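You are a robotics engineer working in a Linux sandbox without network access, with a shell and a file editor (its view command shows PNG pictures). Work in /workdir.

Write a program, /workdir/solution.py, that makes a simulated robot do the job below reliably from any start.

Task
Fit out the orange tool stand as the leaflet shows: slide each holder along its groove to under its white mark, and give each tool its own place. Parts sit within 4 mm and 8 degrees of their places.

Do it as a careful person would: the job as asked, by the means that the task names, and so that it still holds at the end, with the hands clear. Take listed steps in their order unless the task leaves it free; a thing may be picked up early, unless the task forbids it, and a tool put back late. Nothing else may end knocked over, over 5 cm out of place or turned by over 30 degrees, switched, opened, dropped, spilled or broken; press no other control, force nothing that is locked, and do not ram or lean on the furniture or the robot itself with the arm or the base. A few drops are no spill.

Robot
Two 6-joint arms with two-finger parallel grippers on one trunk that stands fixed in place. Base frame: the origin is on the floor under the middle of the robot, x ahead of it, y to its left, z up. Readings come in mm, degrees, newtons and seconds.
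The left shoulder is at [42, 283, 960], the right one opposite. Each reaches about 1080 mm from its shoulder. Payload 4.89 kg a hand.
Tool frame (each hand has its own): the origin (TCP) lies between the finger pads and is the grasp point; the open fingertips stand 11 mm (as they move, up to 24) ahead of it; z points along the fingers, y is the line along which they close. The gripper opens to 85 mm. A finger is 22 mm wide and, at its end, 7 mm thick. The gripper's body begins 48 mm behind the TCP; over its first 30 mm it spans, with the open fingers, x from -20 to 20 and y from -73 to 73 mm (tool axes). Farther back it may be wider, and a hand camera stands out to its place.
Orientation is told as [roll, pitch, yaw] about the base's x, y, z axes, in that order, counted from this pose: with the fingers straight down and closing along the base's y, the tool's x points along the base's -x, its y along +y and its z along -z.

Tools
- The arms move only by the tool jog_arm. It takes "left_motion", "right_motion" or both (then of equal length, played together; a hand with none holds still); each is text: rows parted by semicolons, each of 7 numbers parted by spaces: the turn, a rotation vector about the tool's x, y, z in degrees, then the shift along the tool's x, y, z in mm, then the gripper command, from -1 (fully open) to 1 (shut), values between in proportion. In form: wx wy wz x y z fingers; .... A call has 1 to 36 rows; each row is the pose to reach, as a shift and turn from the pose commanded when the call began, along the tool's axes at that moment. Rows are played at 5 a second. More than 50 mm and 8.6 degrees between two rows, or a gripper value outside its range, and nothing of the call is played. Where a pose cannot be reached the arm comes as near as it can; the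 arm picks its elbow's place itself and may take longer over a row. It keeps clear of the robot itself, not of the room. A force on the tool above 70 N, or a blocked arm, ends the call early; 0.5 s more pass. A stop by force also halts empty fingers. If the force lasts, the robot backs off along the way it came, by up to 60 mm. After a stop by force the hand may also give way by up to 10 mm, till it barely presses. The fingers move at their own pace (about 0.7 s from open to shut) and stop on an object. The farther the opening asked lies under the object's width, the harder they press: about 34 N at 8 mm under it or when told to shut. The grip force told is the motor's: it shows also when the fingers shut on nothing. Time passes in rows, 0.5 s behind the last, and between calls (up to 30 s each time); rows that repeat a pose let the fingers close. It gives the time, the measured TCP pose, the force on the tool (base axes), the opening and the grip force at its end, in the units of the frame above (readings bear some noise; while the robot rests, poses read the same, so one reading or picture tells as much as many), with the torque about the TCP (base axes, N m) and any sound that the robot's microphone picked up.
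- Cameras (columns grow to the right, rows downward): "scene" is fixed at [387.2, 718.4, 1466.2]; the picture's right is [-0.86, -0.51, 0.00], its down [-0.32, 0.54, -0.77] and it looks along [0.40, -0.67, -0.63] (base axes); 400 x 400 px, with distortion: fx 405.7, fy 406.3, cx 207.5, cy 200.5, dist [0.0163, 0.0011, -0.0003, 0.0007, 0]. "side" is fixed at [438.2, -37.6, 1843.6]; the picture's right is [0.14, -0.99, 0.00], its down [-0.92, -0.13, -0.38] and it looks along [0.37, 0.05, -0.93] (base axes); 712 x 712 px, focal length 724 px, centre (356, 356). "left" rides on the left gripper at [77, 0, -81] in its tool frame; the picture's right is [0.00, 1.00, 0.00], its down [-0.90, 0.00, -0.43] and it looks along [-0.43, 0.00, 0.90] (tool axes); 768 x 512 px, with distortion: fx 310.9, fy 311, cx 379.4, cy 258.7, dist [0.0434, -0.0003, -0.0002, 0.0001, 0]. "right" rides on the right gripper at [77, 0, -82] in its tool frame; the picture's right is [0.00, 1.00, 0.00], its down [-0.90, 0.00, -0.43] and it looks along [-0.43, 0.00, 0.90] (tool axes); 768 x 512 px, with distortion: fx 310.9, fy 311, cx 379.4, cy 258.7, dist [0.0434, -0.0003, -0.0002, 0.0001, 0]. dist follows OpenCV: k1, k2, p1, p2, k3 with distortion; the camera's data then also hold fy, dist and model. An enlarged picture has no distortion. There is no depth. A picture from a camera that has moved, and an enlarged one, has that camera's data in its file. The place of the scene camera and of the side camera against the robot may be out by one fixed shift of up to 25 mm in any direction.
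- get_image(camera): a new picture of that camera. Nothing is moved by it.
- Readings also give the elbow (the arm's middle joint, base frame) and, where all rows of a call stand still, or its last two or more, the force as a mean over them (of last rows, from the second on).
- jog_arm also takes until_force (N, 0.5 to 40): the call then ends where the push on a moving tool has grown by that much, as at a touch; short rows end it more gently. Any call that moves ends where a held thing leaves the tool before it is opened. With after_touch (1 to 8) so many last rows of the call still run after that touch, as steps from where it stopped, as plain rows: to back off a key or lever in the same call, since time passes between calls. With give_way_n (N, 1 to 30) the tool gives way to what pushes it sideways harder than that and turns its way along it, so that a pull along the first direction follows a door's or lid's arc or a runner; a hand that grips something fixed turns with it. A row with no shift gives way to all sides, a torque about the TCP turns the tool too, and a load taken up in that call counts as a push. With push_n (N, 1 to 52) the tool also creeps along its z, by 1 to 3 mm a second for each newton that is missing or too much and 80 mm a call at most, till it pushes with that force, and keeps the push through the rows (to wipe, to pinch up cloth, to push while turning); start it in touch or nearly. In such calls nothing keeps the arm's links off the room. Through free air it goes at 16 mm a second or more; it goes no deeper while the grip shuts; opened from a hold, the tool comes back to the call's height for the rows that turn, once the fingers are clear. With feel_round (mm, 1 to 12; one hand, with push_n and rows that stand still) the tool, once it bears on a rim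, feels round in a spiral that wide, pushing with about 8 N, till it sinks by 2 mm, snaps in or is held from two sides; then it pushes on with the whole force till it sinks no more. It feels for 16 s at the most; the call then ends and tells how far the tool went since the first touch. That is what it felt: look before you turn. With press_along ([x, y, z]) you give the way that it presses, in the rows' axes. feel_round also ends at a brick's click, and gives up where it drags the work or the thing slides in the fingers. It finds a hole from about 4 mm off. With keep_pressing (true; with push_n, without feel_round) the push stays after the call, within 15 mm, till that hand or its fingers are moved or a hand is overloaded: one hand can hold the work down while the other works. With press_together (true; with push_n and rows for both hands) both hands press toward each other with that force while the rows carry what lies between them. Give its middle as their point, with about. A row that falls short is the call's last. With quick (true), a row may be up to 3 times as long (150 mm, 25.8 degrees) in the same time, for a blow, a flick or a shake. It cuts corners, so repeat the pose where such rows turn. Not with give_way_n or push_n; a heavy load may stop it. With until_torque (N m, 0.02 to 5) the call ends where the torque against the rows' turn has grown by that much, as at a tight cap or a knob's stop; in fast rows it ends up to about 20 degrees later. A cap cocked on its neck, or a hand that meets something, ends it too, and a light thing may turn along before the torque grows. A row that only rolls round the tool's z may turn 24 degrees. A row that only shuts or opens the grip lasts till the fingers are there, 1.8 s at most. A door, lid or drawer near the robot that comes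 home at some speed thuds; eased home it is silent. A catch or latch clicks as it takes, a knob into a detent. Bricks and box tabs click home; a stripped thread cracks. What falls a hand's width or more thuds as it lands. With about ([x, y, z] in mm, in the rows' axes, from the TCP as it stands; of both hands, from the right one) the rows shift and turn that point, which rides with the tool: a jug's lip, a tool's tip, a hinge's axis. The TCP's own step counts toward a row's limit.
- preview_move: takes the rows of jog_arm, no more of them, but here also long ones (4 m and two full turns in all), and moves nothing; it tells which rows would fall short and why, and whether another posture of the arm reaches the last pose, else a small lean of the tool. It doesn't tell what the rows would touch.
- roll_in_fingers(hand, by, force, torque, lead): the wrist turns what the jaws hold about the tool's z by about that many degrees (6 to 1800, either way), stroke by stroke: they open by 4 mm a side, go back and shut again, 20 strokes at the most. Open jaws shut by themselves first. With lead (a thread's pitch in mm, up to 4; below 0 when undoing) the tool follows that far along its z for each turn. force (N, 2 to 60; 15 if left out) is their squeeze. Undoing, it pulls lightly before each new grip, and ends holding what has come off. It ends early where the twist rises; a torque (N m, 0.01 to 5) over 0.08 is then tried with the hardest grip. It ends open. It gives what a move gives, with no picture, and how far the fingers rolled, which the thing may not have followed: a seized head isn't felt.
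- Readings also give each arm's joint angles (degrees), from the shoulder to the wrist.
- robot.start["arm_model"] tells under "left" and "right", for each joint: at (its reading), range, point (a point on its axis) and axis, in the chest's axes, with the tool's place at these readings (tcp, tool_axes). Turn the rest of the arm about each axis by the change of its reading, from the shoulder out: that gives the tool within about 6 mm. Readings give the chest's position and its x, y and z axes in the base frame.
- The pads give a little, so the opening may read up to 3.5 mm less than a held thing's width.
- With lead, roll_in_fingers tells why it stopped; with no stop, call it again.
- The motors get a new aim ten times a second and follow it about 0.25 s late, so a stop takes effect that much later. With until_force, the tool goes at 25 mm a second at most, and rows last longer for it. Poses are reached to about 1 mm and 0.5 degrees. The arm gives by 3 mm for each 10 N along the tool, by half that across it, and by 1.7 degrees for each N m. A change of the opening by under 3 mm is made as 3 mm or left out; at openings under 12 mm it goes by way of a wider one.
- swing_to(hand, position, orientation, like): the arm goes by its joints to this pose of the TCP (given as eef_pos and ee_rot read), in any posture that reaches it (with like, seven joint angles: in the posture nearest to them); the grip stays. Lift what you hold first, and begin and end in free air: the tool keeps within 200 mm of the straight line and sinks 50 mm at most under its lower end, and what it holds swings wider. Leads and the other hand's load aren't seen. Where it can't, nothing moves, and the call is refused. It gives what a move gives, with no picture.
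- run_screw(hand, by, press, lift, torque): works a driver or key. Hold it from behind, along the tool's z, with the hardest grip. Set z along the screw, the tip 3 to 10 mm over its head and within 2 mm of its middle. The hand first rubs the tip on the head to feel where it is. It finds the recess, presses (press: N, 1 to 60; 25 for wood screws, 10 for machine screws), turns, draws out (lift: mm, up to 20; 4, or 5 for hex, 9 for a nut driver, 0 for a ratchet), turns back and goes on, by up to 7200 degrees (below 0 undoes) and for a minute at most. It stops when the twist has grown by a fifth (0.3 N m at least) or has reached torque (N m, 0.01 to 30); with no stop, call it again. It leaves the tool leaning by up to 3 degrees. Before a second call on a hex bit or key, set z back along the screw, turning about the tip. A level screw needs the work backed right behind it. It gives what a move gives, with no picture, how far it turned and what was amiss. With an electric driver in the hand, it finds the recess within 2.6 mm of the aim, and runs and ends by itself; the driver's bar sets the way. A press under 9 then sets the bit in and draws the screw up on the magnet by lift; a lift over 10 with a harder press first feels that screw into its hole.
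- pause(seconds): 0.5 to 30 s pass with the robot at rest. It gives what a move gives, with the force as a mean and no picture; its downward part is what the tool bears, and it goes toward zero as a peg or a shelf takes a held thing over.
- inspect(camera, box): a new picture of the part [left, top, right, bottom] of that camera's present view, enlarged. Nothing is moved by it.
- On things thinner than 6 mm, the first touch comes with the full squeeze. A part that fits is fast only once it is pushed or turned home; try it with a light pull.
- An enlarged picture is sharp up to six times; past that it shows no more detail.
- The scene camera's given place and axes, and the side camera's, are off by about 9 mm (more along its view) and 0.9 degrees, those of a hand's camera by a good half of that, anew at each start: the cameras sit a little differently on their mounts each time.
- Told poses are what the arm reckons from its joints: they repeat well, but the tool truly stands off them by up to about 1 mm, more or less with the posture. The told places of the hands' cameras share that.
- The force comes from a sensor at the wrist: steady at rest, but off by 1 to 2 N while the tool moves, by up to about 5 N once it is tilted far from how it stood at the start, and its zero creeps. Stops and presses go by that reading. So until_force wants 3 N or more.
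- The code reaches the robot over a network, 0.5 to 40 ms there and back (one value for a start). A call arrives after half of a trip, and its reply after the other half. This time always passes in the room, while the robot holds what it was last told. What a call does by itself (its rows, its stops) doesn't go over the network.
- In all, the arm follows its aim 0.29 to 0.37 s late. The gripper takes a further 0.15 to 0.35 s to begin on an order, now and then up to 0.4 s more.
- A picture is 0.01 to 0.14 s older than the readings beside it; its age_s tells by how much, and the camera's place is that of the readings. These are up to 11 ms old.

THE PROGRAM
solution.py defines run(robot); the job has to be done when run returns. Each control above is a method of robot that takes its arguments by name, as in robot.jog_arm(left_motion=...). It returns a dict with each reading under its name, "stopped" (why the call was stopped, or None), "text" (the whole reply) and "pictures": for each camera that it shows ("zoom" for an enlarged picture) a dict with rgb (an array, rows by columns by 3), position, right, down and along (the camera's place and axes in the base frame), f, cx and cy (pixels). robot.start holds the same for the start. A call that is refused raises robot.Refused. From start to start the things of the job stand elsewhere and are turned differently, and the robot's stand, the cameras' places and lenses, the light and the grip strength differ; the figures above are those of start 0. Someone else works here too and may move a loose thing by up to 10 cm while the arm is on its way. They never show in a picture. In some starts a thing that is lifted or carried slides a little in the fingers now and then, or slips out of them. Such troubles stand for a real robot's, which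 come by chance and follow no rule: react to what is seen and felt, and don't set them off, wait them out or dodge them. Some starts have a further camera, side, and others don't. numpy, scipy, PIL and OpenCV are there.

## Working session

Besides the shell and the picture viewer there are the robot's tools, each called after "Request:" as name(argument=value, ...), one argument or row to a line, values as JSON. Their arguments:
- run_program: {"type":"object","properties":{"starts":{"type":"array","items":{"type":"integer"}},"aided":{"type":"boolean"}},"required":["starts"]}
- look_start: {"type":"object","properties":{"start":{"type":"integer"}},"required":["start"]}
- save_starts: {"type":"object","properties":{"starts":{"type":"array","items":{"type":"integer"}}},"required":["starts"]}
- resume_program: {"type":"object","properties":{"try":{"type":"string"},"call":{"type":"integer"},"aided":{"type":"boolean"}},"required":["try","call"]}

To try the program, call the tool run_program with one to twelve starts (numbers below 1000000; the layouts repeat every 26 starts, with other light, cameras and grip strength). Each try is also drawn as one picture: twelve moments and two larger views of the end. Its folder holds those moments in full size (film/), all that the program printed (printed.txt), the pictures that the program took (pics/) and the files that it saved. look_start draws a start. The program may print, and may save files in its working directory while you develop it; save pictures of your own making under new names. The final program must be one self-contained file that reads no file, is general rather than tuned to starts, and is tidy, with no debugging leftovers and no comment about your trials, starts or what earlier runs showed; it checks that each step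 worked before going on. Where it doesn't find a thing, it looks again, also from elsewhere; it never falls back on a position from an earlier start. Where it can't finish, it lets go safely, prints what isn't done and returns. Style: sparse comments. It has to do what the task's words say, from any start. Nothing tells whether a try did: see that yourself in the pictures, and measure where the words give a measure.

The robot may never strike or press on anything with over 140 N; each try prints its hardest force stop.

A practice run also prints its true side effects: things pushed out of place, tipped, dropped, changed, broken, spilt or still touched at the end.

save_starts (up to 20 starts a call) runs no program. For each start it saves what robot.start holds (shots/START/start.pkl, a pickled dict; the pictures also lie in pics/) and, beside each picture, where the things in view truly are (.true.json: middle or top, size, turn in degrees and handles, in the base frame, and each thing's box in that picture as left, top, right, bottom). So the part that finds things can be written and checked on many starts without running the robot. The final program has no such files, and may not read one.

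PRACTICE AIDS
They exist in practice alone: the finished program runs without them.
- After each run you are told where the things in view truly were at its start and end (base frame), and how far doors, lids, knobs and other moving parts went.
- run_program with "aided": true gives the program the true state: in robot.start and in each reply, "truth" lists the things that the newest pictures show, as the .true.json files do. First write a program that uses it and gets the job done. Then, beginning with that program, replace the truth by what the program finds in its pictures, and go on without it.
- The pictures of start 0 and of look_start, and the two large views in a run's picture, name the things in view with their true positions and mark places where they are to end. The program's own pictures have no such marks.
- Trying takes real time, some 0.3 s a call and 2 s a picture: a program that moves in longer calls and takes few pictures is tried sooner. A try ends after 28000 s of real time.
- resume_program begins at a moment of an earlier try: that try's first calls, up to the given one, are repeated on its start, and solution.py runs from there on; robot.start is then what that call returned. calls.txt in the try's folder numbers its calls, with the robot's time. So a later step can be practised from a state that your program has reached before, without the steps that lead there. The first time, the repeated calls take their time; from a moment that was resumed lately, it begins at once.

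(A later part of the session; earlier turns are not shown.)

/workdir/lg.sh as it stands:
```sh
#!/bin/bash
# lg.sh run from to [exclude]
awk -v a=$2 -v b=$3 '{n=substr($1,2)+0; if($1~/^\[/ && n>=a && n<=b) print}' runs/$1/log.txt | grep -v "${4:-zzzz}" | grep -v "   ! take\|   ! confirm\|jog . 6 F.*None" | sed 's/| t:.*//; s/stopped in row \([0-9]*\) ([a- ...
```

```bash
cd /workdir; ./lg.sh 039_start5 30 330 "look\|find\|board\|confirm\|grasped\|held\|let_go\|set_down\|stroke .* None" | cut -c1-150; echo; ./lg.sh 039_start1 30 330 "look\|find\|board\|confirm\|grasped\|held\|stroke .* None" | cut -c1-150
```

```text
[44 survey [-0. -0. 0.03 928.49 99.77 739.41] [0.05 0.16 -0.24 2.32 6.43 7.93] [-0.23 -0.2 0.16 -2.55 -0.81 -1.34] 
[44 seek silver centre
[112 found silver centre [906.76 238.19 766.51] [49.95 155.12 71.35 -31.94 110.87 54.2 ]
[112 take silver centre left cost 12.9 w 13.2 z [0.51 -0.69 -0.51] x [-0.29 -0.7 0.65]
[114 RESULT failed the silver centre is gone
[114 seek silver centre
[168 found silver centre [963.06 268.71 779.46] [0. 0. 0.91 34.65 168.92 0.05]
[168 nudge silver centre [0. 0. 0.91 34.65 168.92 0.05]
[168 stroke left cost -10.0 way [32. 28. -0.] tip [22. 155. 56.]->[38. 168. 56.] z [0.41 0.18 -0.89] rake [-0.35 0.16 -0.92] []
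[168 take blue tool left cost 2.6 w 24.6 z [0.71 0.04 -0.71] x [0.71 0.04 0.71]
[180 hold [0.15 4.88 0.94 -4.28 0.02 2.57] 2 0.77 best 0.77/147
[183 hold [-0.61 -5.17 -0.91 3.99 -0.3 -1.83] 2 0.77 best 0.79/70
[184 jog l 4 F [1.3 0.7 0.1] op 24.8 stop 12
[186 jog l 7 F [0.1 0.2 -1. ] op 24.8 None 
[189 hold [0.22 -0.55 0.03 0.09 0.1 0.13] 2 0.79 best 0.79/90
[191 hold [0.85 3.75 0.82 -3.7 0.31 2.59] 2 0.75 best 0.75/146
[192 jog l 5 F [-0.2 0.1 1.9] op 24.8 None 
[193 jog l 3 F [0.5 0.3 3.1] op 24.8 stop 17
[195 put blue tool [717.41 485.72 750.05] [31.35 109.13 109.13 -207.98 390.7 10.65]
[195 seek silver centre
[203 found silver centre [1002.64 281.7 751.32] [-120.13 -30.27 -123.17 36.17 169.59 12.05]
[203 nudge silver centre [-120.13 -30.27 -123.17 36.17 169.59 12.05]
[203 stroke left cost -26.6 way [72. 136. -0.] tip [74. 158. 15.]->[218. 426. 15.] z [0.65 -0.1 -0.76] rake [0.38 -0.77 -0.51] []
[203 take blue tool left cost 3.9 w 24.6 z [-0.37 -0.6 -0.71] x [-0.38 -0.6 0.71]
[213 hold [-0.85 1.63 -0. -1.07 -0.2 0.27] 2 0.75 best 0.75/147
[213 stroke left cost -23.3 way [24. 93. -0.] tip [73. 151. 15.]->[116. 319. 15.] z [0.55 -0.53 -0.64] rake [-0.22 -0.53 -0.82] []
[215 hold [-0.26 1.1 0.09 -0.36 -0.18 0.04] 2 0.80 best 0.81/147
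[216 jog l 4 F [0.2 0.5 -0.8] op 25.2 None 
[217 jog l 7 F [-0.1 -0.1 -0.5] op 24.8 None 
[218 jog l 7 F [0.4 0.2 -0.6] op 24.8 None 
[221 hold [0.58 0.24 0.28 -0.36 0.21 0.03] 2 0.77 best 0.77/147
[223 hold [0.32 0.95 0.13 -0.97 0.15 0.73] 2 0.77 best 0.78/146
[224 jog l 5 F [-0.1 0.3 2.1] op 24.8 None 
[225 jog l 3 F [0.1 0.4 3.5] op 24.8 stop 17
[227 put blue tool [719.14 473.71 750.05] [26.82 112.32 112.32 -206.69 378.94 10.65]
[227 seek silver centre
[235 found silver centre [994.01 300.4 750.81] [51.66 99.21 105.76 36.79 172.87 11.48]
[235 take silver centre left cost 23.8 w 24.0 z [0.13 -0.59 -0.8 ] x [0.52 0.73 -0.45]
[245 ! grasp the fingers missed the silver centre
[245 RESULT failed the fingers missed the silver centre
[245 seek silver centre
[253 found silver centre [1004.06 286.98 750.44] [-94.36 -82.47 -124.91 46.56 159.73 11.13]
[253 nudge silver centre [-94.36 -82.47 -124.91 46.56 159.73 11.13]
[253 stroke left cost -24.6 way [16. 92. -0.] tip [78. 167. 17.]->[105. 323. 17.] z [0.61 -0.54 -0.58] rake [-0.38 -0.55 -0.75] []
[253 take blue tool left cost 3.0 w 24.6 z [-0.23 -0.45 -0.87] x [-0.39 -0.77 0.5 ]
[263 hold [-0.98 -0.25 -0.78 0.13 -0.25 -0.59] 2 0.81 best 0.81/143
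[263 stroke left cost -24.5 way [39. 85. -0.] tip [74. 173. 19.]->[139. 315. 19.] z [0.68 -0.63 -0.38] rake [-0.16 -0.46 -0.87] []
[265 hold [2.17 -1.49 1.62 -0.06 0.8 0.59] 2 0.77 best 0.77/144
[266 jog l 4 F [0.4 1. -0.3] op 24.8 None 
[267 jog l 7 F [0.7 0.2 -0.9] op 24.8 None 
[268 jog l 7 F [0.1 0.6 -0.8] op 24.8 None 
[271 hold [0.06 0.48 -0.05 -0.35 -0. 0.06] 2 0.79 best 0.80/147
[273 hold [-2.37 -1.25 -1.65 0.64 -1.04 -0.01] 2 0.80 best 0.80/147
[274 jog l 5 F [-0.2 0.2 1.6] op 24.8 None 
[275 jog l 3 F [0. 0.1 2.3] op 24.8 stop 17
[277 put blue tool [730.44 38.99 750.05] [36.86 104.92 104.92 -194.64 -56.39 10.65]
[277 seek silver centre
[285 found silver centre [996.73 294.75 750.83] [65.93 96.47 113.15 39.22 167.52 11.76]
[285 take silver centre left cost 22.2 w 24.0 z [0.1 -0.63 -0.77] x [0.51 0.7 -0.5 ]
[295 hold [7.73 6.23 8.06 -5.02 0.76 3.88] 38 0.23 best 0.63/72
[296 ! arrived the silver centre left the fingers
[296 RESULT failed the silver centre left the fingers
[296 seek silver centre
[304 found silver centre [877.05 116.8 751.41] [-71.35 -59.33 -44.11 -43.46 -22.14 11.83]
[304 take silver centre left cost 4.1 w 24.0 z [0.2 -0.59 -0.78] x [-0.24 0.74 -0.62]
[314 hold [-0.03 0.09 8. 0.72 0.03 -1.99] 38 0.65 best 0.72/44
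[316 hold [-0.78 1.02 -1.18 -0.95 -0.42 0.97] 2 0.78 best 0.78/40
[317 jog l 5 F [0.5 1.2 -1.9] op 24.4 None 
[318 jog l 3 F [0.5 0.8 0.1] op 24.4 stop 17
[320 put silver centre [724.83 -287.88 779.4 ] [-0. 0. -177.56 -203.84 -387.56 0. ]
[320 RESULT ok
[320 end

[40 survey [0. -0. -0. 978.85 -0.46 739.99] [-0.73 0.28 -0.07 0.75 1.46 -10.03] [0.18 -0.29 0.15 -0.77 2.15 -0.72] 
[40 nudge silver centre [-0. 0. -5.9 91.88 55.71 0.38]
[40 ! nudge the silver centre is out of reach
[40 RESULT failed the silver centre is out of reach
[40 nudge silver centre [-0. 0. -5.9 91.88 55.71 0.38]
[40 ! nudge the silver centre is out of reach
[40 RESULT failed the silver centre is out of reach
[40 nudge silver centre [-0. 0. -5.9 91.88 55.71 0.38]
[40 stroke left cost -0.8 way [3. 13. -0.] tip [84. 43. 70.]->[93. 77. 70.] z [0.54 -0.32 -0.78] rake [0.07 -0.23 -0.97] []
[40 take blue tool left cost 3.4 w 24.6 z [0.87 0. -0.5 ] x [0.5 0. 0.87]
[53 hold [0.25 0.7 -0.52 -1.26 0.06 1.68] 2 0.78 best 0.78/135
[53 stroke left cost -5.0 way [4. 33. -0.] tip [91. 41. 69.]->[101. 131. 69.] z [0.57 -0.3 -0.77] rake [0.1 -0.19 -0.98] []
[56 hold [-0.02 0.3 0.29 -0.33 -0.08 0.22] 2 0.82 best 0.82/87
[57 jog l 4 F [-2.7 -1.7 0. ] op 24.8 None 
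[58 jog l 7 F [-2.2 -1.6 0.3] op 24.8 None 
[61 hold [-0.25 0.24 -0.5 -0.18 -0.09 0.08] 2 0.80 best 0.80/95
[61 set_down
[64 hold [0.25 -0.68 0.45 0.6 0.18 -0.34] 2 0.80 best 0.80/134
[65 jog l 5 F [-3.2 -3.4 1.2] op 24.8 None 
[66 jog l 3 F [-3.2 -2.9 3.3] op 24.8 None 
[66 let_go blue tool [-116.48 456.87 9.97]
[68 put blue tool [867.81 458.65 750.65] [79.66 -49.77 -49.77 -116.01 456.69 10.65]
[68 seek silver centre
[151 found silver centre [1046.67 113.49 751.5 ] [-35.06 -94.92 -87.63 76.65 74.97 10.2 ]
[151 nudge silver centre [-35.06 -94.92 -87.63 76.65 74.97 10.2 ]
[151 stroke left cost -3.6 way [-32. -6. 0.] tip [86. 123. 11.]->[49. 116. 11.] z [0.62 -0.63 -0.47] rake [-0.12 -0.85 -0.51] []
[151 take blue tool left cost 2.0 w 24.6 z [0.64 0.31 -0.71] x [-0.64 -0.31 -0.71]
[162 hold [-0.15 -0.34 -1.26 1.54 -0.15 -2.27] 2 0.73 best 0.73/52
[162 stroke left cost -3.9 way [-31. -6. 0.] tip [84. 123. 9.]->[49. 116. 9.] z [0.58 -0.57 -0.59] rake [-0.12 -0.88 -0.46] []
[164 hold [0.21 0.88 0.78 0.79 0.04 -1.63] 38 0.67 best 0.68/51
[165 jog l 4 F [-4.2 -0.8 0. ] op 25.1 None 
[166 jog l 7 F [-4.3 -1.9 -0.1] op 25.1 None 
[169 hold [0.29 0.04 -0.14 0.78 0.15 -1.1 ] 38 0.68 best 0.69/51
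[169 set_down
[169 ! set_down there is no room to put the blue tool down
[169 ! nudge there is no room to put the blue tool down
[169 RESULT failed there is no room to put the blue tool down
[170 hold [-0.04 -0.04 0.01 -0.44 -0.02 0.52] 2 0.68 best 0.69/51
[170 set_down
[170 ! set_down there is no room to put the blue tool down
[171 hold [0.02 -0.13 0.01 -0.13 -0.01 0.31] 2 0.69 best 0.69/51
[171 set_down
[171 ! set_down there is no room to put the blue tool down
[172 hold [-0.31 0.11 0.22 -0.68 -0.11 0.69] 38 0.68 best 0.69/51
[172 set_down
[172 ! set_down there is no room to put the blue tool down
[173 hold [0.1 -0.02 -0.16 0.6 0.05 -0.7 ] 2 0.70 best 0.70/51
[173 set_down
[173 ! set_down there is no room to put the blue tool down
[174 jog l 6 F [-3.2 -2.9 3.3] op 22.4 stop 17
[175 ! arrived the blue tool left the fingers
[175 seek blue tool
[185 found blue tool [1054.05 208.77 750.65] [32.55 107.7 105.81 78.36 213.73 10.59]
[185 nudge silver centre [-35.06 -94.92 -87.63 45.27 68.53 10.2 ]
[185 ! nudge the silver centre is out of reach
[185 RESULT failed the silver centre is out of reach
[185 end
```

```bash
cd /workdir && wc -l src/*.py && cat src/i_plan.py
```

```text
   225 src/a_geom.py
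    46 src/b_stand.py
   145 src/c_arm.py
   230 src/d_parts.py
   208 src/e_vision.py
   163 src/f_search.py
   211 src/g_hand.py
   312 src/h_shop.py
   335 src/i_plan.py
   598 src/j_job.py
  2473 total


# ---------------------------------------------------------------- choosing a grasp

CLEAR, BACK, APART = 32.0, 60.0, 100.0


class Rating:
    """The cost of each of many ways for the tool, and the loose parts that block it. tools has a row for each
    station of the ways; at the last one the fingers open and draw back, by a length or a shift. carried are the load's
    gaps to the bodies."""

    def __init__(self, shop, arm, part, tools, closed, opened, back, carried=FAR, margin=4, bends=(1, -1)):
        self.bodies, stations, count = shop.bodies(part), len(tools), tools.shape[1]
        loose = np.array([isinstance(body, Part) and not body.placed and body.name != "disc" for body in self.bodies])
        back = np.c_[np.zeros((count, 3)), -back * tools[-1, :, :3, 2] if np.isscalar(back) else back]
        self.tools = np.concatenate([tools, [twists(share * back) @ tools[-1] for share in (0, 0.4, 1)]])
        q = np.hstack([joints(arm.hand, self.tools, bend).reshape(stations + 3, count, 6) for bend in bends])
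        live = np.all(np.abs(np.diff(q, axis=0)) < 40, axis=(0, 2))
        gap, promise = np.tile(np.full((count, len(loose)), carried), (len(bends), 1)), np.where(live, 0.0, -np.inf)
        for k in dict.fromkeys([stations, stations - 1, len(q) - 1, *range(len(q))]):
            index = np.flatnonzero(live)
            balls = arm.balls(q[k, index], np.broadcast_to(closed if k < stations else opened, count)[index % count])
            balls[:, np.r_[:33, -9:0], 3] += margin
            gap[index] = np.minimum(gap[index], gaps(balls, self.bodies))
            least = gap[index][:, ~loose].min(axis=1)
            if k in (0, stations - 1, len(q) - 1):
                least = np.minimum(least, arm.own_gap(balls, arm.other.rest) + margin + 2)
            live[index] = least > 2
            promise[index] += np.minimum(least, 2) + 30 * live[index]
        blocked = (gap < 3) & loose
        tight = 3 * np.clip(1 - gap / [6 if body.name == "bench" else 14 for body in self.bodies], 0, 1) ** 2
        cost = tight.sum(axis=1) + 6 * blocked.sum(axis=1) + 3 * strain(q).max(axis=0) ** 2 + 3 * (q[0, :, 4] < 0)
        best = np.where(live, -1e4 + cost, -promise).reshape(len(bends), count).argmin(axis=0) * count + np.arange(count)
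        self.q, self.blocked, self.promise, self.cost = q[:, best], blocked[best], promise[best], np.where(live, cost, np.inf)[best]

    def blockers(self, index):
        return [body for body, blocked in zip(self.bodies, self.blocked[index]) if blocked]


def lifts(T):
    return np.array([shift(0, 0, z) @ T for z in (50, 25, 0)])


class Options:
    """The best way to use each of a part's grasps along a path, among the part's symmetries."""

    def __init__(self, shop, arm, part, path, back, carried=FAR, wanted=True, blindness=None):
        T, width, _ = part.model.grasps
        self.arm, self.part, self.wanted = arm, part, np.flatnonzero((width > THIN) & wanted)
        self.count = len(part.model.symmetries)
        self.hands = (part.model.symmetries @ T[self.wanted, None]).reshape(-1, 4, 4)
        width = np.repeat(width[self.wanted], self.count)
        self.rating = Rating(shop, arm, part, path[:, None] @ self.hands, width, width + SPARE, back, carried)
        if blindness:
            self.rating.cost += blindness(self.rating.tools[1] @ CAMERA)
        clear = np.where(self.rating.blocked.any(axis=1), np.inf, self.rating.cost)
        self.cost, self.clear_cost = np.full((2, len(T)), np.inf)
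        self.cost[self.wanted], self.clear_cost[self.wanted] = (cost.reshape(-1, self.count).min(axis=1) for cost in (self.rating.cost, clear))

    def best(self, grasp):
        first = np.searchsorted(self.wanted, grasp) * self.count
        return first + np.argmin(self.rating.cost[first:first + self.count])

    def pick(self, extra=0, *onward):
        """The cheapest pick, or None, given further costs of the grasps and the options where the part is to go."""
        _, width, own = self.part.model.grasps
        cost = own + extra + sum(options.cost for options in (self, *onward))
        k = np.argmin(cost)
        if cost[k] < np.inf:
            hand, ratings = self.hands[self.best(k)], [(options.rating, options.best(k)) for options in (self, *onward)]
            return Pick(self.arm, self.part, cost[k], hand, inv(hand), width[k], ratings)


class Pick:
    """How an arm takes a part: hand is the tool's pose in the part's frame, hold the part's in the tool's once the
    fingers have shut, back the shift from which it comes, away the poses that lift the part out."""

    def __init__(self, arm, part, cost, hand, hold, width, ratings, ready=None):
        self.arm, self.part, self.cost, self.hand, self.hold, self.width = arm, part, cost, hand, hold, width
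        rating, index = ratings[0]
        self.ready = ready or min(width + SPARE, WIDE_OPEN)
        way = inv(rating.tools[-3, index]) @ rating.tools[:, index]
        self.start, self.back, self.away = rating.q[-1, index], way[-1, :3, 3], way[-5::-1]
        self.blockers = list(dict.fromkeys(body for rating, index in ratings for body in rating.blockers(index)))
        self.q = np.vstack([rating.q[:, index] for rating, index in ratings])

    @property
    def swept(self):
        """The balls that must stay clear."""
        return self.arm.balls(self.q, self.width + SPARE, moved(self.hold, self.part.model.balls)).reshape(-1, 4)


def cheapest(plans):
    return min(filter(None, plans), key=lambda plan: plan.cost, default=None)


def direct_pick(shop, part, T, places, tried=()):
    """The best grasp of a part lying at T that also suits its place, given each arm's options there."""
    return cheapest(Options(shop, arm, part, lifts(T), BACK, wanted=place.cost < np.inf)
                    .pick(0.3 * arm.parked + shunned(tried, arm, part.model.grasps[0]), place) for arm, place in zip(shop.arms, places))


def shunned(tried, arm, hands):
    """A cost for the tool poses that are turned much like those of picks that were tried before."""
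    return sum(1.5 * (np.einsum("sij,nij->ns", (pick.part.model.symmetries @ pick.hand)[:, :3, :3], hands[:, :3, :3])
                      .max(axis=1) > 2.9) for pick in tried if pick.arm is arm)


def any_pick(shop, part, tried=()):
    """The best grasp by which a part can be taken from where it is and set down again. If need be it is skewed,
    or off to one side so that the fingers draw the part in as they shut."""
    model, rng, picks = part.model, shop.rng, []
    (grasps, width, _), own = model.grasps, model.lifting_costs
    limit, tippy = np.array([24, 10, 24, 5, 28, 3, 1.0]), "centre" in part.name and part.T[2, 2] > 0.9

    def refine(arm, k, spin, skew):
        """Rates grasps with rows of a twist and a share of straight up in the way back. Returns variants of the best."""
        side = np.minimum(np.abs(skew[:, 4]), (WIDE_OPEN - 8 - width[k]) / 2)
        opened = np.minimum(width[k] + SPARE + 1.8 * side, WIDE_OPEN)
        skewed = np.c_[skew[:, :4], np.sign(skew[:, 4]) * side, skew[:, 5] + fingertip(width[k]) - fingertip(width[k] + 2 * side)]
        square = model.symmetries[spin] @ grasps[k]
        tools = part.T @ square @ twists(skewed)
        keep = np.flatnonzero(tools[:, 2, 2] < 0.05)
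        keep = keep[reachable(arm.hand, tools[keep])][:2000]
        if not len(keep):
            return None
        k, spin, skew, side, opened, skewed, square, tools = (a[keep] for a in (k, spin, skew, side, opened, skewed, square, tools))
        hands, held, up = inv(part.T) @ tools, square @ twists(skewed * (0, 1, 0, 1, 0, 1)), np.abs(skew[:, 6:])
        back = BACK * unit(up * EZ - (1 - up) * tools[:, :3, 2])
        fingers = moved(hands, gripper(opened))
        passing = [fingers[:, j::2] + share * np.c_[back @ part.T[:3, :3], 0 * k][:, None] for j, share in enumerate((0.2, 0.45))]
        fingers = np.concatenate([fingers, *passing, moved(held, gripper(width[k] + 4)[:, FINGER_BALLS:])], axis=1)
        scrape = np.maximum(0.5 - np.min(model.walls.distance(fingers[..., :3]) - fingers[..., 3], axis=1), 0)
        lifted = shift(0, 0, 20) @ tools
        rating = Rating(shop, arm, part, np.array([twists(np.c_[0 * back, back]) @ lifted, lifted, tools]), width[k], opened, back, margin=0)
        cost = rating.cost + own[k] + (norm(skew[:, :3] * (1, 0, 0.7)) / 8) ** 2 + side / 3 + up[:, 0]
        cost += shunned(tried, arm, hands) + tippy * ((side / 8) ** 2 + (14 * (tools[:, 2, 1] + 0.02 * skewed[:, 4])) ** 2)
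        cost[scrape > 0] = np.inf
        order = np.lexsort((3 * scrape - rating.promise, cost))
        i = order[0]
        if cost[i] < np.inf:
            picks.append(Pick(arm, part, cost[i], hands[i], inv(held[i]), width[k[i]], [(rating, i)], opened[i]))
        firsts = order[np.sort(np.unique((k * 100 + spin)[order], return_index=True)[1])]
        order = np.tile(np.r_[order[:8], firsts[:16]], 30)
        change = limit * rng.normal(size=(len(order), 7)) * rng.choice([0, 0.04, 0.12, 0.4], (len(order), 1), p=[0.04, 0.32, 0.32, 0.32])
        return k[order], spin[order], np.clip(skew[order] + change, -limit, limit)

    count = 60000
    trials = {arm: (rng.integers(len(grasps), size=count), rng.integers(len(model.symmetries), size=count),
                    limit * rng.uniform(-1, 1, (count, 7)) * rng.choice([0, 0.3, 1], (count, 1))) for arm in shop.arms}
    for rounds in range(22):
        trials = {arm: refine(arm, *trial) for arm, trial in trials.items() if trial}
        if picks and cheapest(picks).cost < 3 + 1.5 * rounds:
            break
    return cheapest(picks)


def pick_by_hole(shop, disc, tried):
    """A disc that lies flat is too wide for the fingers, so one of them goes into its hole."""
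    if disc.name != "disc" or abs(disc.T[2, 2]) < 0.95:
        return None
    width, ready, picks = 43, 50, []
    down = shift(0, 0, -3.5 * np.sign(disc.T[2, 2])) @ turn(EX, 180 * (disc.T[2, 2] > 0))
    hands = np.array([S @ shift(0, 28.5, 0) @ down @ turn(EZ, spin) @ turn(EY, tilt) @ shift(0, 0, -fingertip(width))
                      for S in disc.model.symmetries for spin in (0, 180) for tilt in (-4, 0, 4)])
    for arm in shop.arms:
        rating = Rating(shop, arm, disc, lifts(disc.T)[:, None] @ hands, width, ready, BACK)
        cost = rating.cost + shunned(tried, arm, hands)
        i = np.argmin(cost)
        if cost[i] < np.inf:
            picks.append(Pick(arm, disc, cost[i], hands[i], inv(hands[i]), width, [(rating, i)], ready))
    return cheapest(picks)


def crushes(shop, part, ways):
    """How deep a part that is shifted by each of the ways gets into the fixed bodies, and how many loose parts it meets."""
    bodies, balls = shop.bodies(part), moved(part.T, part.model.balls[::1 + len(part.model.balls) // 30])
    least = np.min([gaps(balls + np.c_[share * ways, 0 * ways[:, 0]][:, None], bodies) for share in np.linspace(0, 1, 11)[1:]], axis=0)
    depth, loose = np.minimum(gaps(balls[None], bodies), 0) - least, np.array([body in shop.loose_parts() for body in bodies])
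    return depth[:, ~loose].max(axis=1, initial=0), np.sum(depth[:, loose] > 2, axis=1)


def landings(shop, part):
    """Shifts along the bench after which a part could be taken, and their costs."""
    (grasps, width, own), rng, rows, count = part.model.grasps, shop.rng, [], 150000
    for arm in shop.arms:
        k, spin = rng.integers(len(grasps), size=count), rng.integers(len(part.model.symmetries), size=count)
        ways = rng.normal(size=(count, 3)) * (1, 1, 0) * rng.choice([45, 130], (count, 1))
        tools = part.T @ part.model.symmetries[spin] @ grasps[k]
        tools[:, :3, 3] += ways
        keep = np.flatnonzero((tools[:, 2, 2] < -0.2) & (width[k] > THIN) & (norm(ways) > 20) & shop.over_bench(part.middle + ways, 45))
        keep = keep[reachable(arm.hand, tools[keep])][:6000]
        rating = Rating(shop, arm, part, tools[None, keep], width[k[keep]], width[k[keep]] + SPARE, BACK, margin=1)
        rows.append(np.c_[ways[keep], rating.cost + own[k[keep]]][rating.cost < np.inf][:1000])
    ways, cost = np.vstack(rows)[:, :3], np.vstack(rows)[:, 3]
    depth, met = crushes(shop, part, ways)
    return ways, cost + 3 * depth + 8 * met + 8 / np.sum(cdist(ways, ways) < 15, axis=1)


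class Stroke(NamedTuple):
    """A push along the bench: the tool's poses and joint angles from before its start to after its end, and the part's shift."""
    cost: float
    arm: Arm
    tools: np.ndarray
    q: np.ndarray
    way: np.ndarray
    rake: Pick
    blockers: list


def rakes(shop, arm, part):
    """Picks by which the longest tool on the bench stands far out from the fingers, at various slants."""
    tools = [other for other in shop.loose_parts() if "tool" in other.name and other is not part]
    for tool in sorted(tools, key=lambda tool: tool.shape.low[2])[:1]:
        tips = apply(inv(tool.model.grasps[0]), [tool.shape.low[2] * EZ])[:, 0]
        slant, options = np.degrees(np.arctan2(tips[:, 0], tips[:, 2])) // 15, Options(shop, arm, tool, lifts(tool.T), BACK)
        picks = [options.pick(np.where((slant == k) & (norm(tips) > -tool.shape.low[2] + 40), 30 - norm(tips) / 5, np.inf)) for k in range(-7, 7)]
        yield from filter(None, picks)


def stroke(shop, arm, part, ways, costs, rakes=()):
    """The best push of a part toward its landings, with the shut fingers or with the tip of one of the rakes, which are
    picks. A centre that stands is toppled."""
    rng, model, count, opening = shop.rng, part.model, 150000, rakes[0].width if rakes else 0
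    loads = np.array([moved(rake.hold, rake.part.model.balls) for rake in rakes] or [np.zeros((0, 4))])
    tips = np.array([apply(rake.hold, rake.part.shape.low[2] * EZ) for rake in rakes] or [fingertip(0) * EZ])
    pushers, own = np.array([np.vstack([load, gripper(opening)]) for load in loads]), np.array([rake.cost / 3 for rake in rakes] or [0])
    balance, ground, tippy = apply(part.T, model.balance), shop.board.T[2, 3], "centre" in part.name and part.T[2, 2] > 0.9

    def remaining(shifts):
        return np.min(cdist(shifts, ways) / 3 + costs, axis=1)

    def rate(k, x):
        """Rates rows of the tool's turn, the tip's start from the part's balance, the way and the share of straight up
        in coming and going. Returns the best stroke and variants of the best rows."""
        T, way = twists(np.c_[x[:, :3], balance + x[:, 3:6]]), x[:, 6:9] * (1, 1, 0)
        ahead, up = np.einsum("nij,nj->ni", T[:, :3, :3], tips[k]), x[:, 9:].clip(0, 1)
        tools = np.array([T] * 5)
        back = 45 * unit(up * EZ - (1 - up) * unit(ahead))
        tools[..., :3, 3] += np.array([back, 0 * way, way / 3, way / 1.5, way]) - ahead
        keep = np.flatnonzero((unit(ahead)[:, 2] < -0.15) & (balance[2] + x[:, 5] > ground + 2) & reachable(arm.hand, tools[1]))[:2500]
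        if not len(keep):
            return None, None
        k, x, tools, back, way = k[keep], x[keep], tools[:, keep], back[keep], way[keep]
        balls, along, rows = moved(tools[1], pushers[k]), unit(way), np.arange(len(k))
        balls = balls[rows[:, None], np.argsort(part.shape.distance(apply(inv(part.T), balls[..., :3])) - balls[..., 3])[:, :16]]

        def gap(shifts):
            return part.shape.height(apply(inv(part.T), balls[..., :3] + shifts[:, None])) - balls[..., 3]

        scrape, idle = np.maximum(3 - np.min([gap(share * back) for share in (0, 0.25, 0.5)], axis=(0, 2)), 0), np.zeros((len(k), 1))
        for _ in range(4):
            idle += gap(idle * along).min(axis=1, keepdims=True).clip(0, 30)
        touch, first = gap(idle * along).min(axis=1), gap(idle * along).argmin(axis=1)
        square = np.clip((touch - gap((idle + 6) * along).min(axis=1)) / 6, 0, 1) * (touch < 1.5)
        point, pushed = balls[rows, first, :3] + idle * along, np.maximum(norm(way) - idle[:, 0], 0)
        if tippy:
            gain = 3 * np.minimum(pushed, 15) * square ** 2 * np.clip((point[:, 2] - ground) / 50, 0.5, 1)
        else:
            gain = pushed * square ** 2 * np.exp(-(np.cross(point - balance, along)[:, 2] / (0.3 * part.shape.radius)) ** 2)
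        depth, met = crushes(shop, part, (45 if tippy else pushed[:, None]) * along)
        progress = remaining(np.zeros((1, 3))) - remaining(gain[:, None] * along)
        carried = np.min([gaps(moved(row, loads[k]), shop.bodies(part)) for row in tools], axis=0)
        rating = Rating(shop, arm, part, tools, opening, opening, back - 10 * along, carried + 1, margin=1)
        cost = rating.cost / 2 + own[k] - progress + depth / 3 + 4 * met + norm(way) / 40
        flaw = scrape + np.maximum(depth - 9, 0) + np.maximum(2 - progress, 0) + (gain < 5) * (1 + touch / 5)
        order = np.lexsort((flaw - rating.promise, np.where(flaw > 0, np.inf, cost)))
        n, best = order[0], None
        if flaw[n] == 0 and cost[n] < np.inf:
            rake = rakes[k[n]] if rakes else None
            blockers = (rake.blockers if rake else []) + [body for body in rating.blockers(n) if not rake or body is not rake.part]
            best = Stroke(cost[n], arm, rating.tools[:, n], rating.q[:, n], gain[n] * along[n], rake, blockers)
        order = np.tile(np.r_[order[:12], order[np.sort(np.unique(k[order], return_index=True)[1])][:8], order[12:120:9]], 25)
        size = rng.choice([0, 0.15, 0.5, 1.5], (len(order), 1), p=[0.05, 0.3, 0.35, 0.3])
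        x = x[order] + size * rng.normal(size=(len(order), 10)) * (8, 8, 8, 4, 4, 5, 6, 6, 0, 0.2)
        x[:, 6:8] *= np.exp(0.5 * size * rng.normal(size=size.shape))
        return best, (k[order], x)

    chance = np.exp(-(norm(ways) / 3 + costs - remaining(np.zeros((1, 3)))) / 10)
    way = ways[rng.choice(len(ways), count, p=chance / chance.sum())] * rng.uniform(0.1, 1.2, (count, 1))
    way += rng.normal(size=(count, 3)) * (15, 15, 0)
    start = rng.normal(size=(count, 3)) * (6, 6, 12) - unit(way) * rng.uniform(10, 10 + (12 if tippy else part.shape.radius), (count, 1))
    trials = rng.integers(len(tips), size=count), np.c_[Rotation.random(count, random_state=rng).as_rotvec(degrees=True), start, way, rng.random(count)]
    strokes = []
    for _ in range(14):
        best, trials = rate(*trials) if trials else (None, None)
        strokes.append(best)
    return cheapest(strokes)


def hand_gaps(hand, opening, hands, widths):
    """How far a hand that lets go and draws back keeps from each of other hands that come to take hold."""
    def swept(width):
        return np.concatenate([gripper(width + SPARE)[..., ::2, :], gripper(width)[..., 1::2, :],
                               moved(shift(0, 0, -40), gripper(width + SPARE)[..., 1::2, :])], axis=-2)

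    mine = moved(hand, swept(opening))
    return np.array([(cdist(balls[:, :3], mine[:, :3]) - balls[:, 3:] - mine[:, 3]).min() for balls in moved(hands, swept(widths))])


def handover(shop, giver, places):
    """Where the giver holds its load out, how the other arm takes it, and whether that suits the load's place.
    If it does not, it lets the giver take the load back in a way that does."""
    taker, part, rng = giver.other, giver.load, shop.rng
    grasps, width, own = part.model.grasps
    back, onward = (own + places[shop.arms.index(arm)].clear_cost for arm in (giver, taker))
    k = np.unique(np.r_[np.argsort(onward)[:100], rng.choice(np.flatnonzero(width > THIN), 500)])
    hands = part.model.symmetries[rng.integers(len(part.model.symmetries), size=len(k))] @ grasps[k]

    def crowding(hand, opening):
        gap = hand_gaps(hand, opening, hands, width[k])
        return np.where(gap > 5, 4 * np.clip(1 - gap / 30, 0, 1), np.inf)

    cost = np.min([onward[k]] + [own[k] + 20 + back[j] + crowding(grasps[j], width[j]) for j in np.argsort(back)[:24:4]], axis=0)
    cost += crowding(inv(giver.hold), giver.opening)
    if cost.min() == np.inf:
        raise Trouble(f"the {part.name} cannot be passed from hand to hand")
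    chance = np.exp(-cost + cost.min())
    i = rng.choice(len(k), 40000, p=chance / chance.sum())
    T = shop.board.T @ twists(np.c_[Rotation.random(len(i), random_state=rng).as_rotvec(degrees=True),
                                    rng.uniform((*BENCH_LOW + (60, 130), 100), (0, 500, 400), (len(i), 3))])
    keep = np.flatnonzero(reachable(giver.hand, T @ inv(giver.hold)) & reachable(taker.hand, T @ hands[i]))[:1500]
    i, T = i[keep], T[keep]
    giving = Rating(shop, giver, part, (T @ inv(giver.hold))[None], giver.opening, giver.opening + SPARE, APART, margin=15,
                    carried=gaps(moved(T, part.model.balls + (0, 0, 0, 20)), shop.bodies(part)))
    taking = Rating(shop, taker, part, (T @ hands[i])[None], width[k[i]], width[k[i]] + SPARE, APART, margin=15)
    a, b = (arm.balls(rating.q[0], WIDE_OPEN)[:, np.r_[:33, -9:0]] for arm, rating in ((giver, giving), (taker, taking)))
    free = np.minimum(ball_gaps(a[:, :33], b), ball_gaps(a, b[:, :33])) > 50
    cost = cost[i] + giving.cost + taking.cost + T[:, 2, 3] / 100 + norm((giving.q[0] - giver.q) * STRIDE) / 1000
    cost = np.where(free & ~giving.blocked.any(axis=1) & ~taking.blocked.any(axis=1), cost, np.inf)
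    if cost.min(initial=np.inf) == np.inf:
        raise Trouble(f"there is no room to pass the {part.name} from hand to hand")
    n = np.argmin(cost)
    return giving.q[0, n], Pick(taker, part, cost[n], hands[i[n]], inv(hands[i[n]]), width[k[i[n]]], [(taking, n)]), onward[k[i[n]]] < np.inf
```

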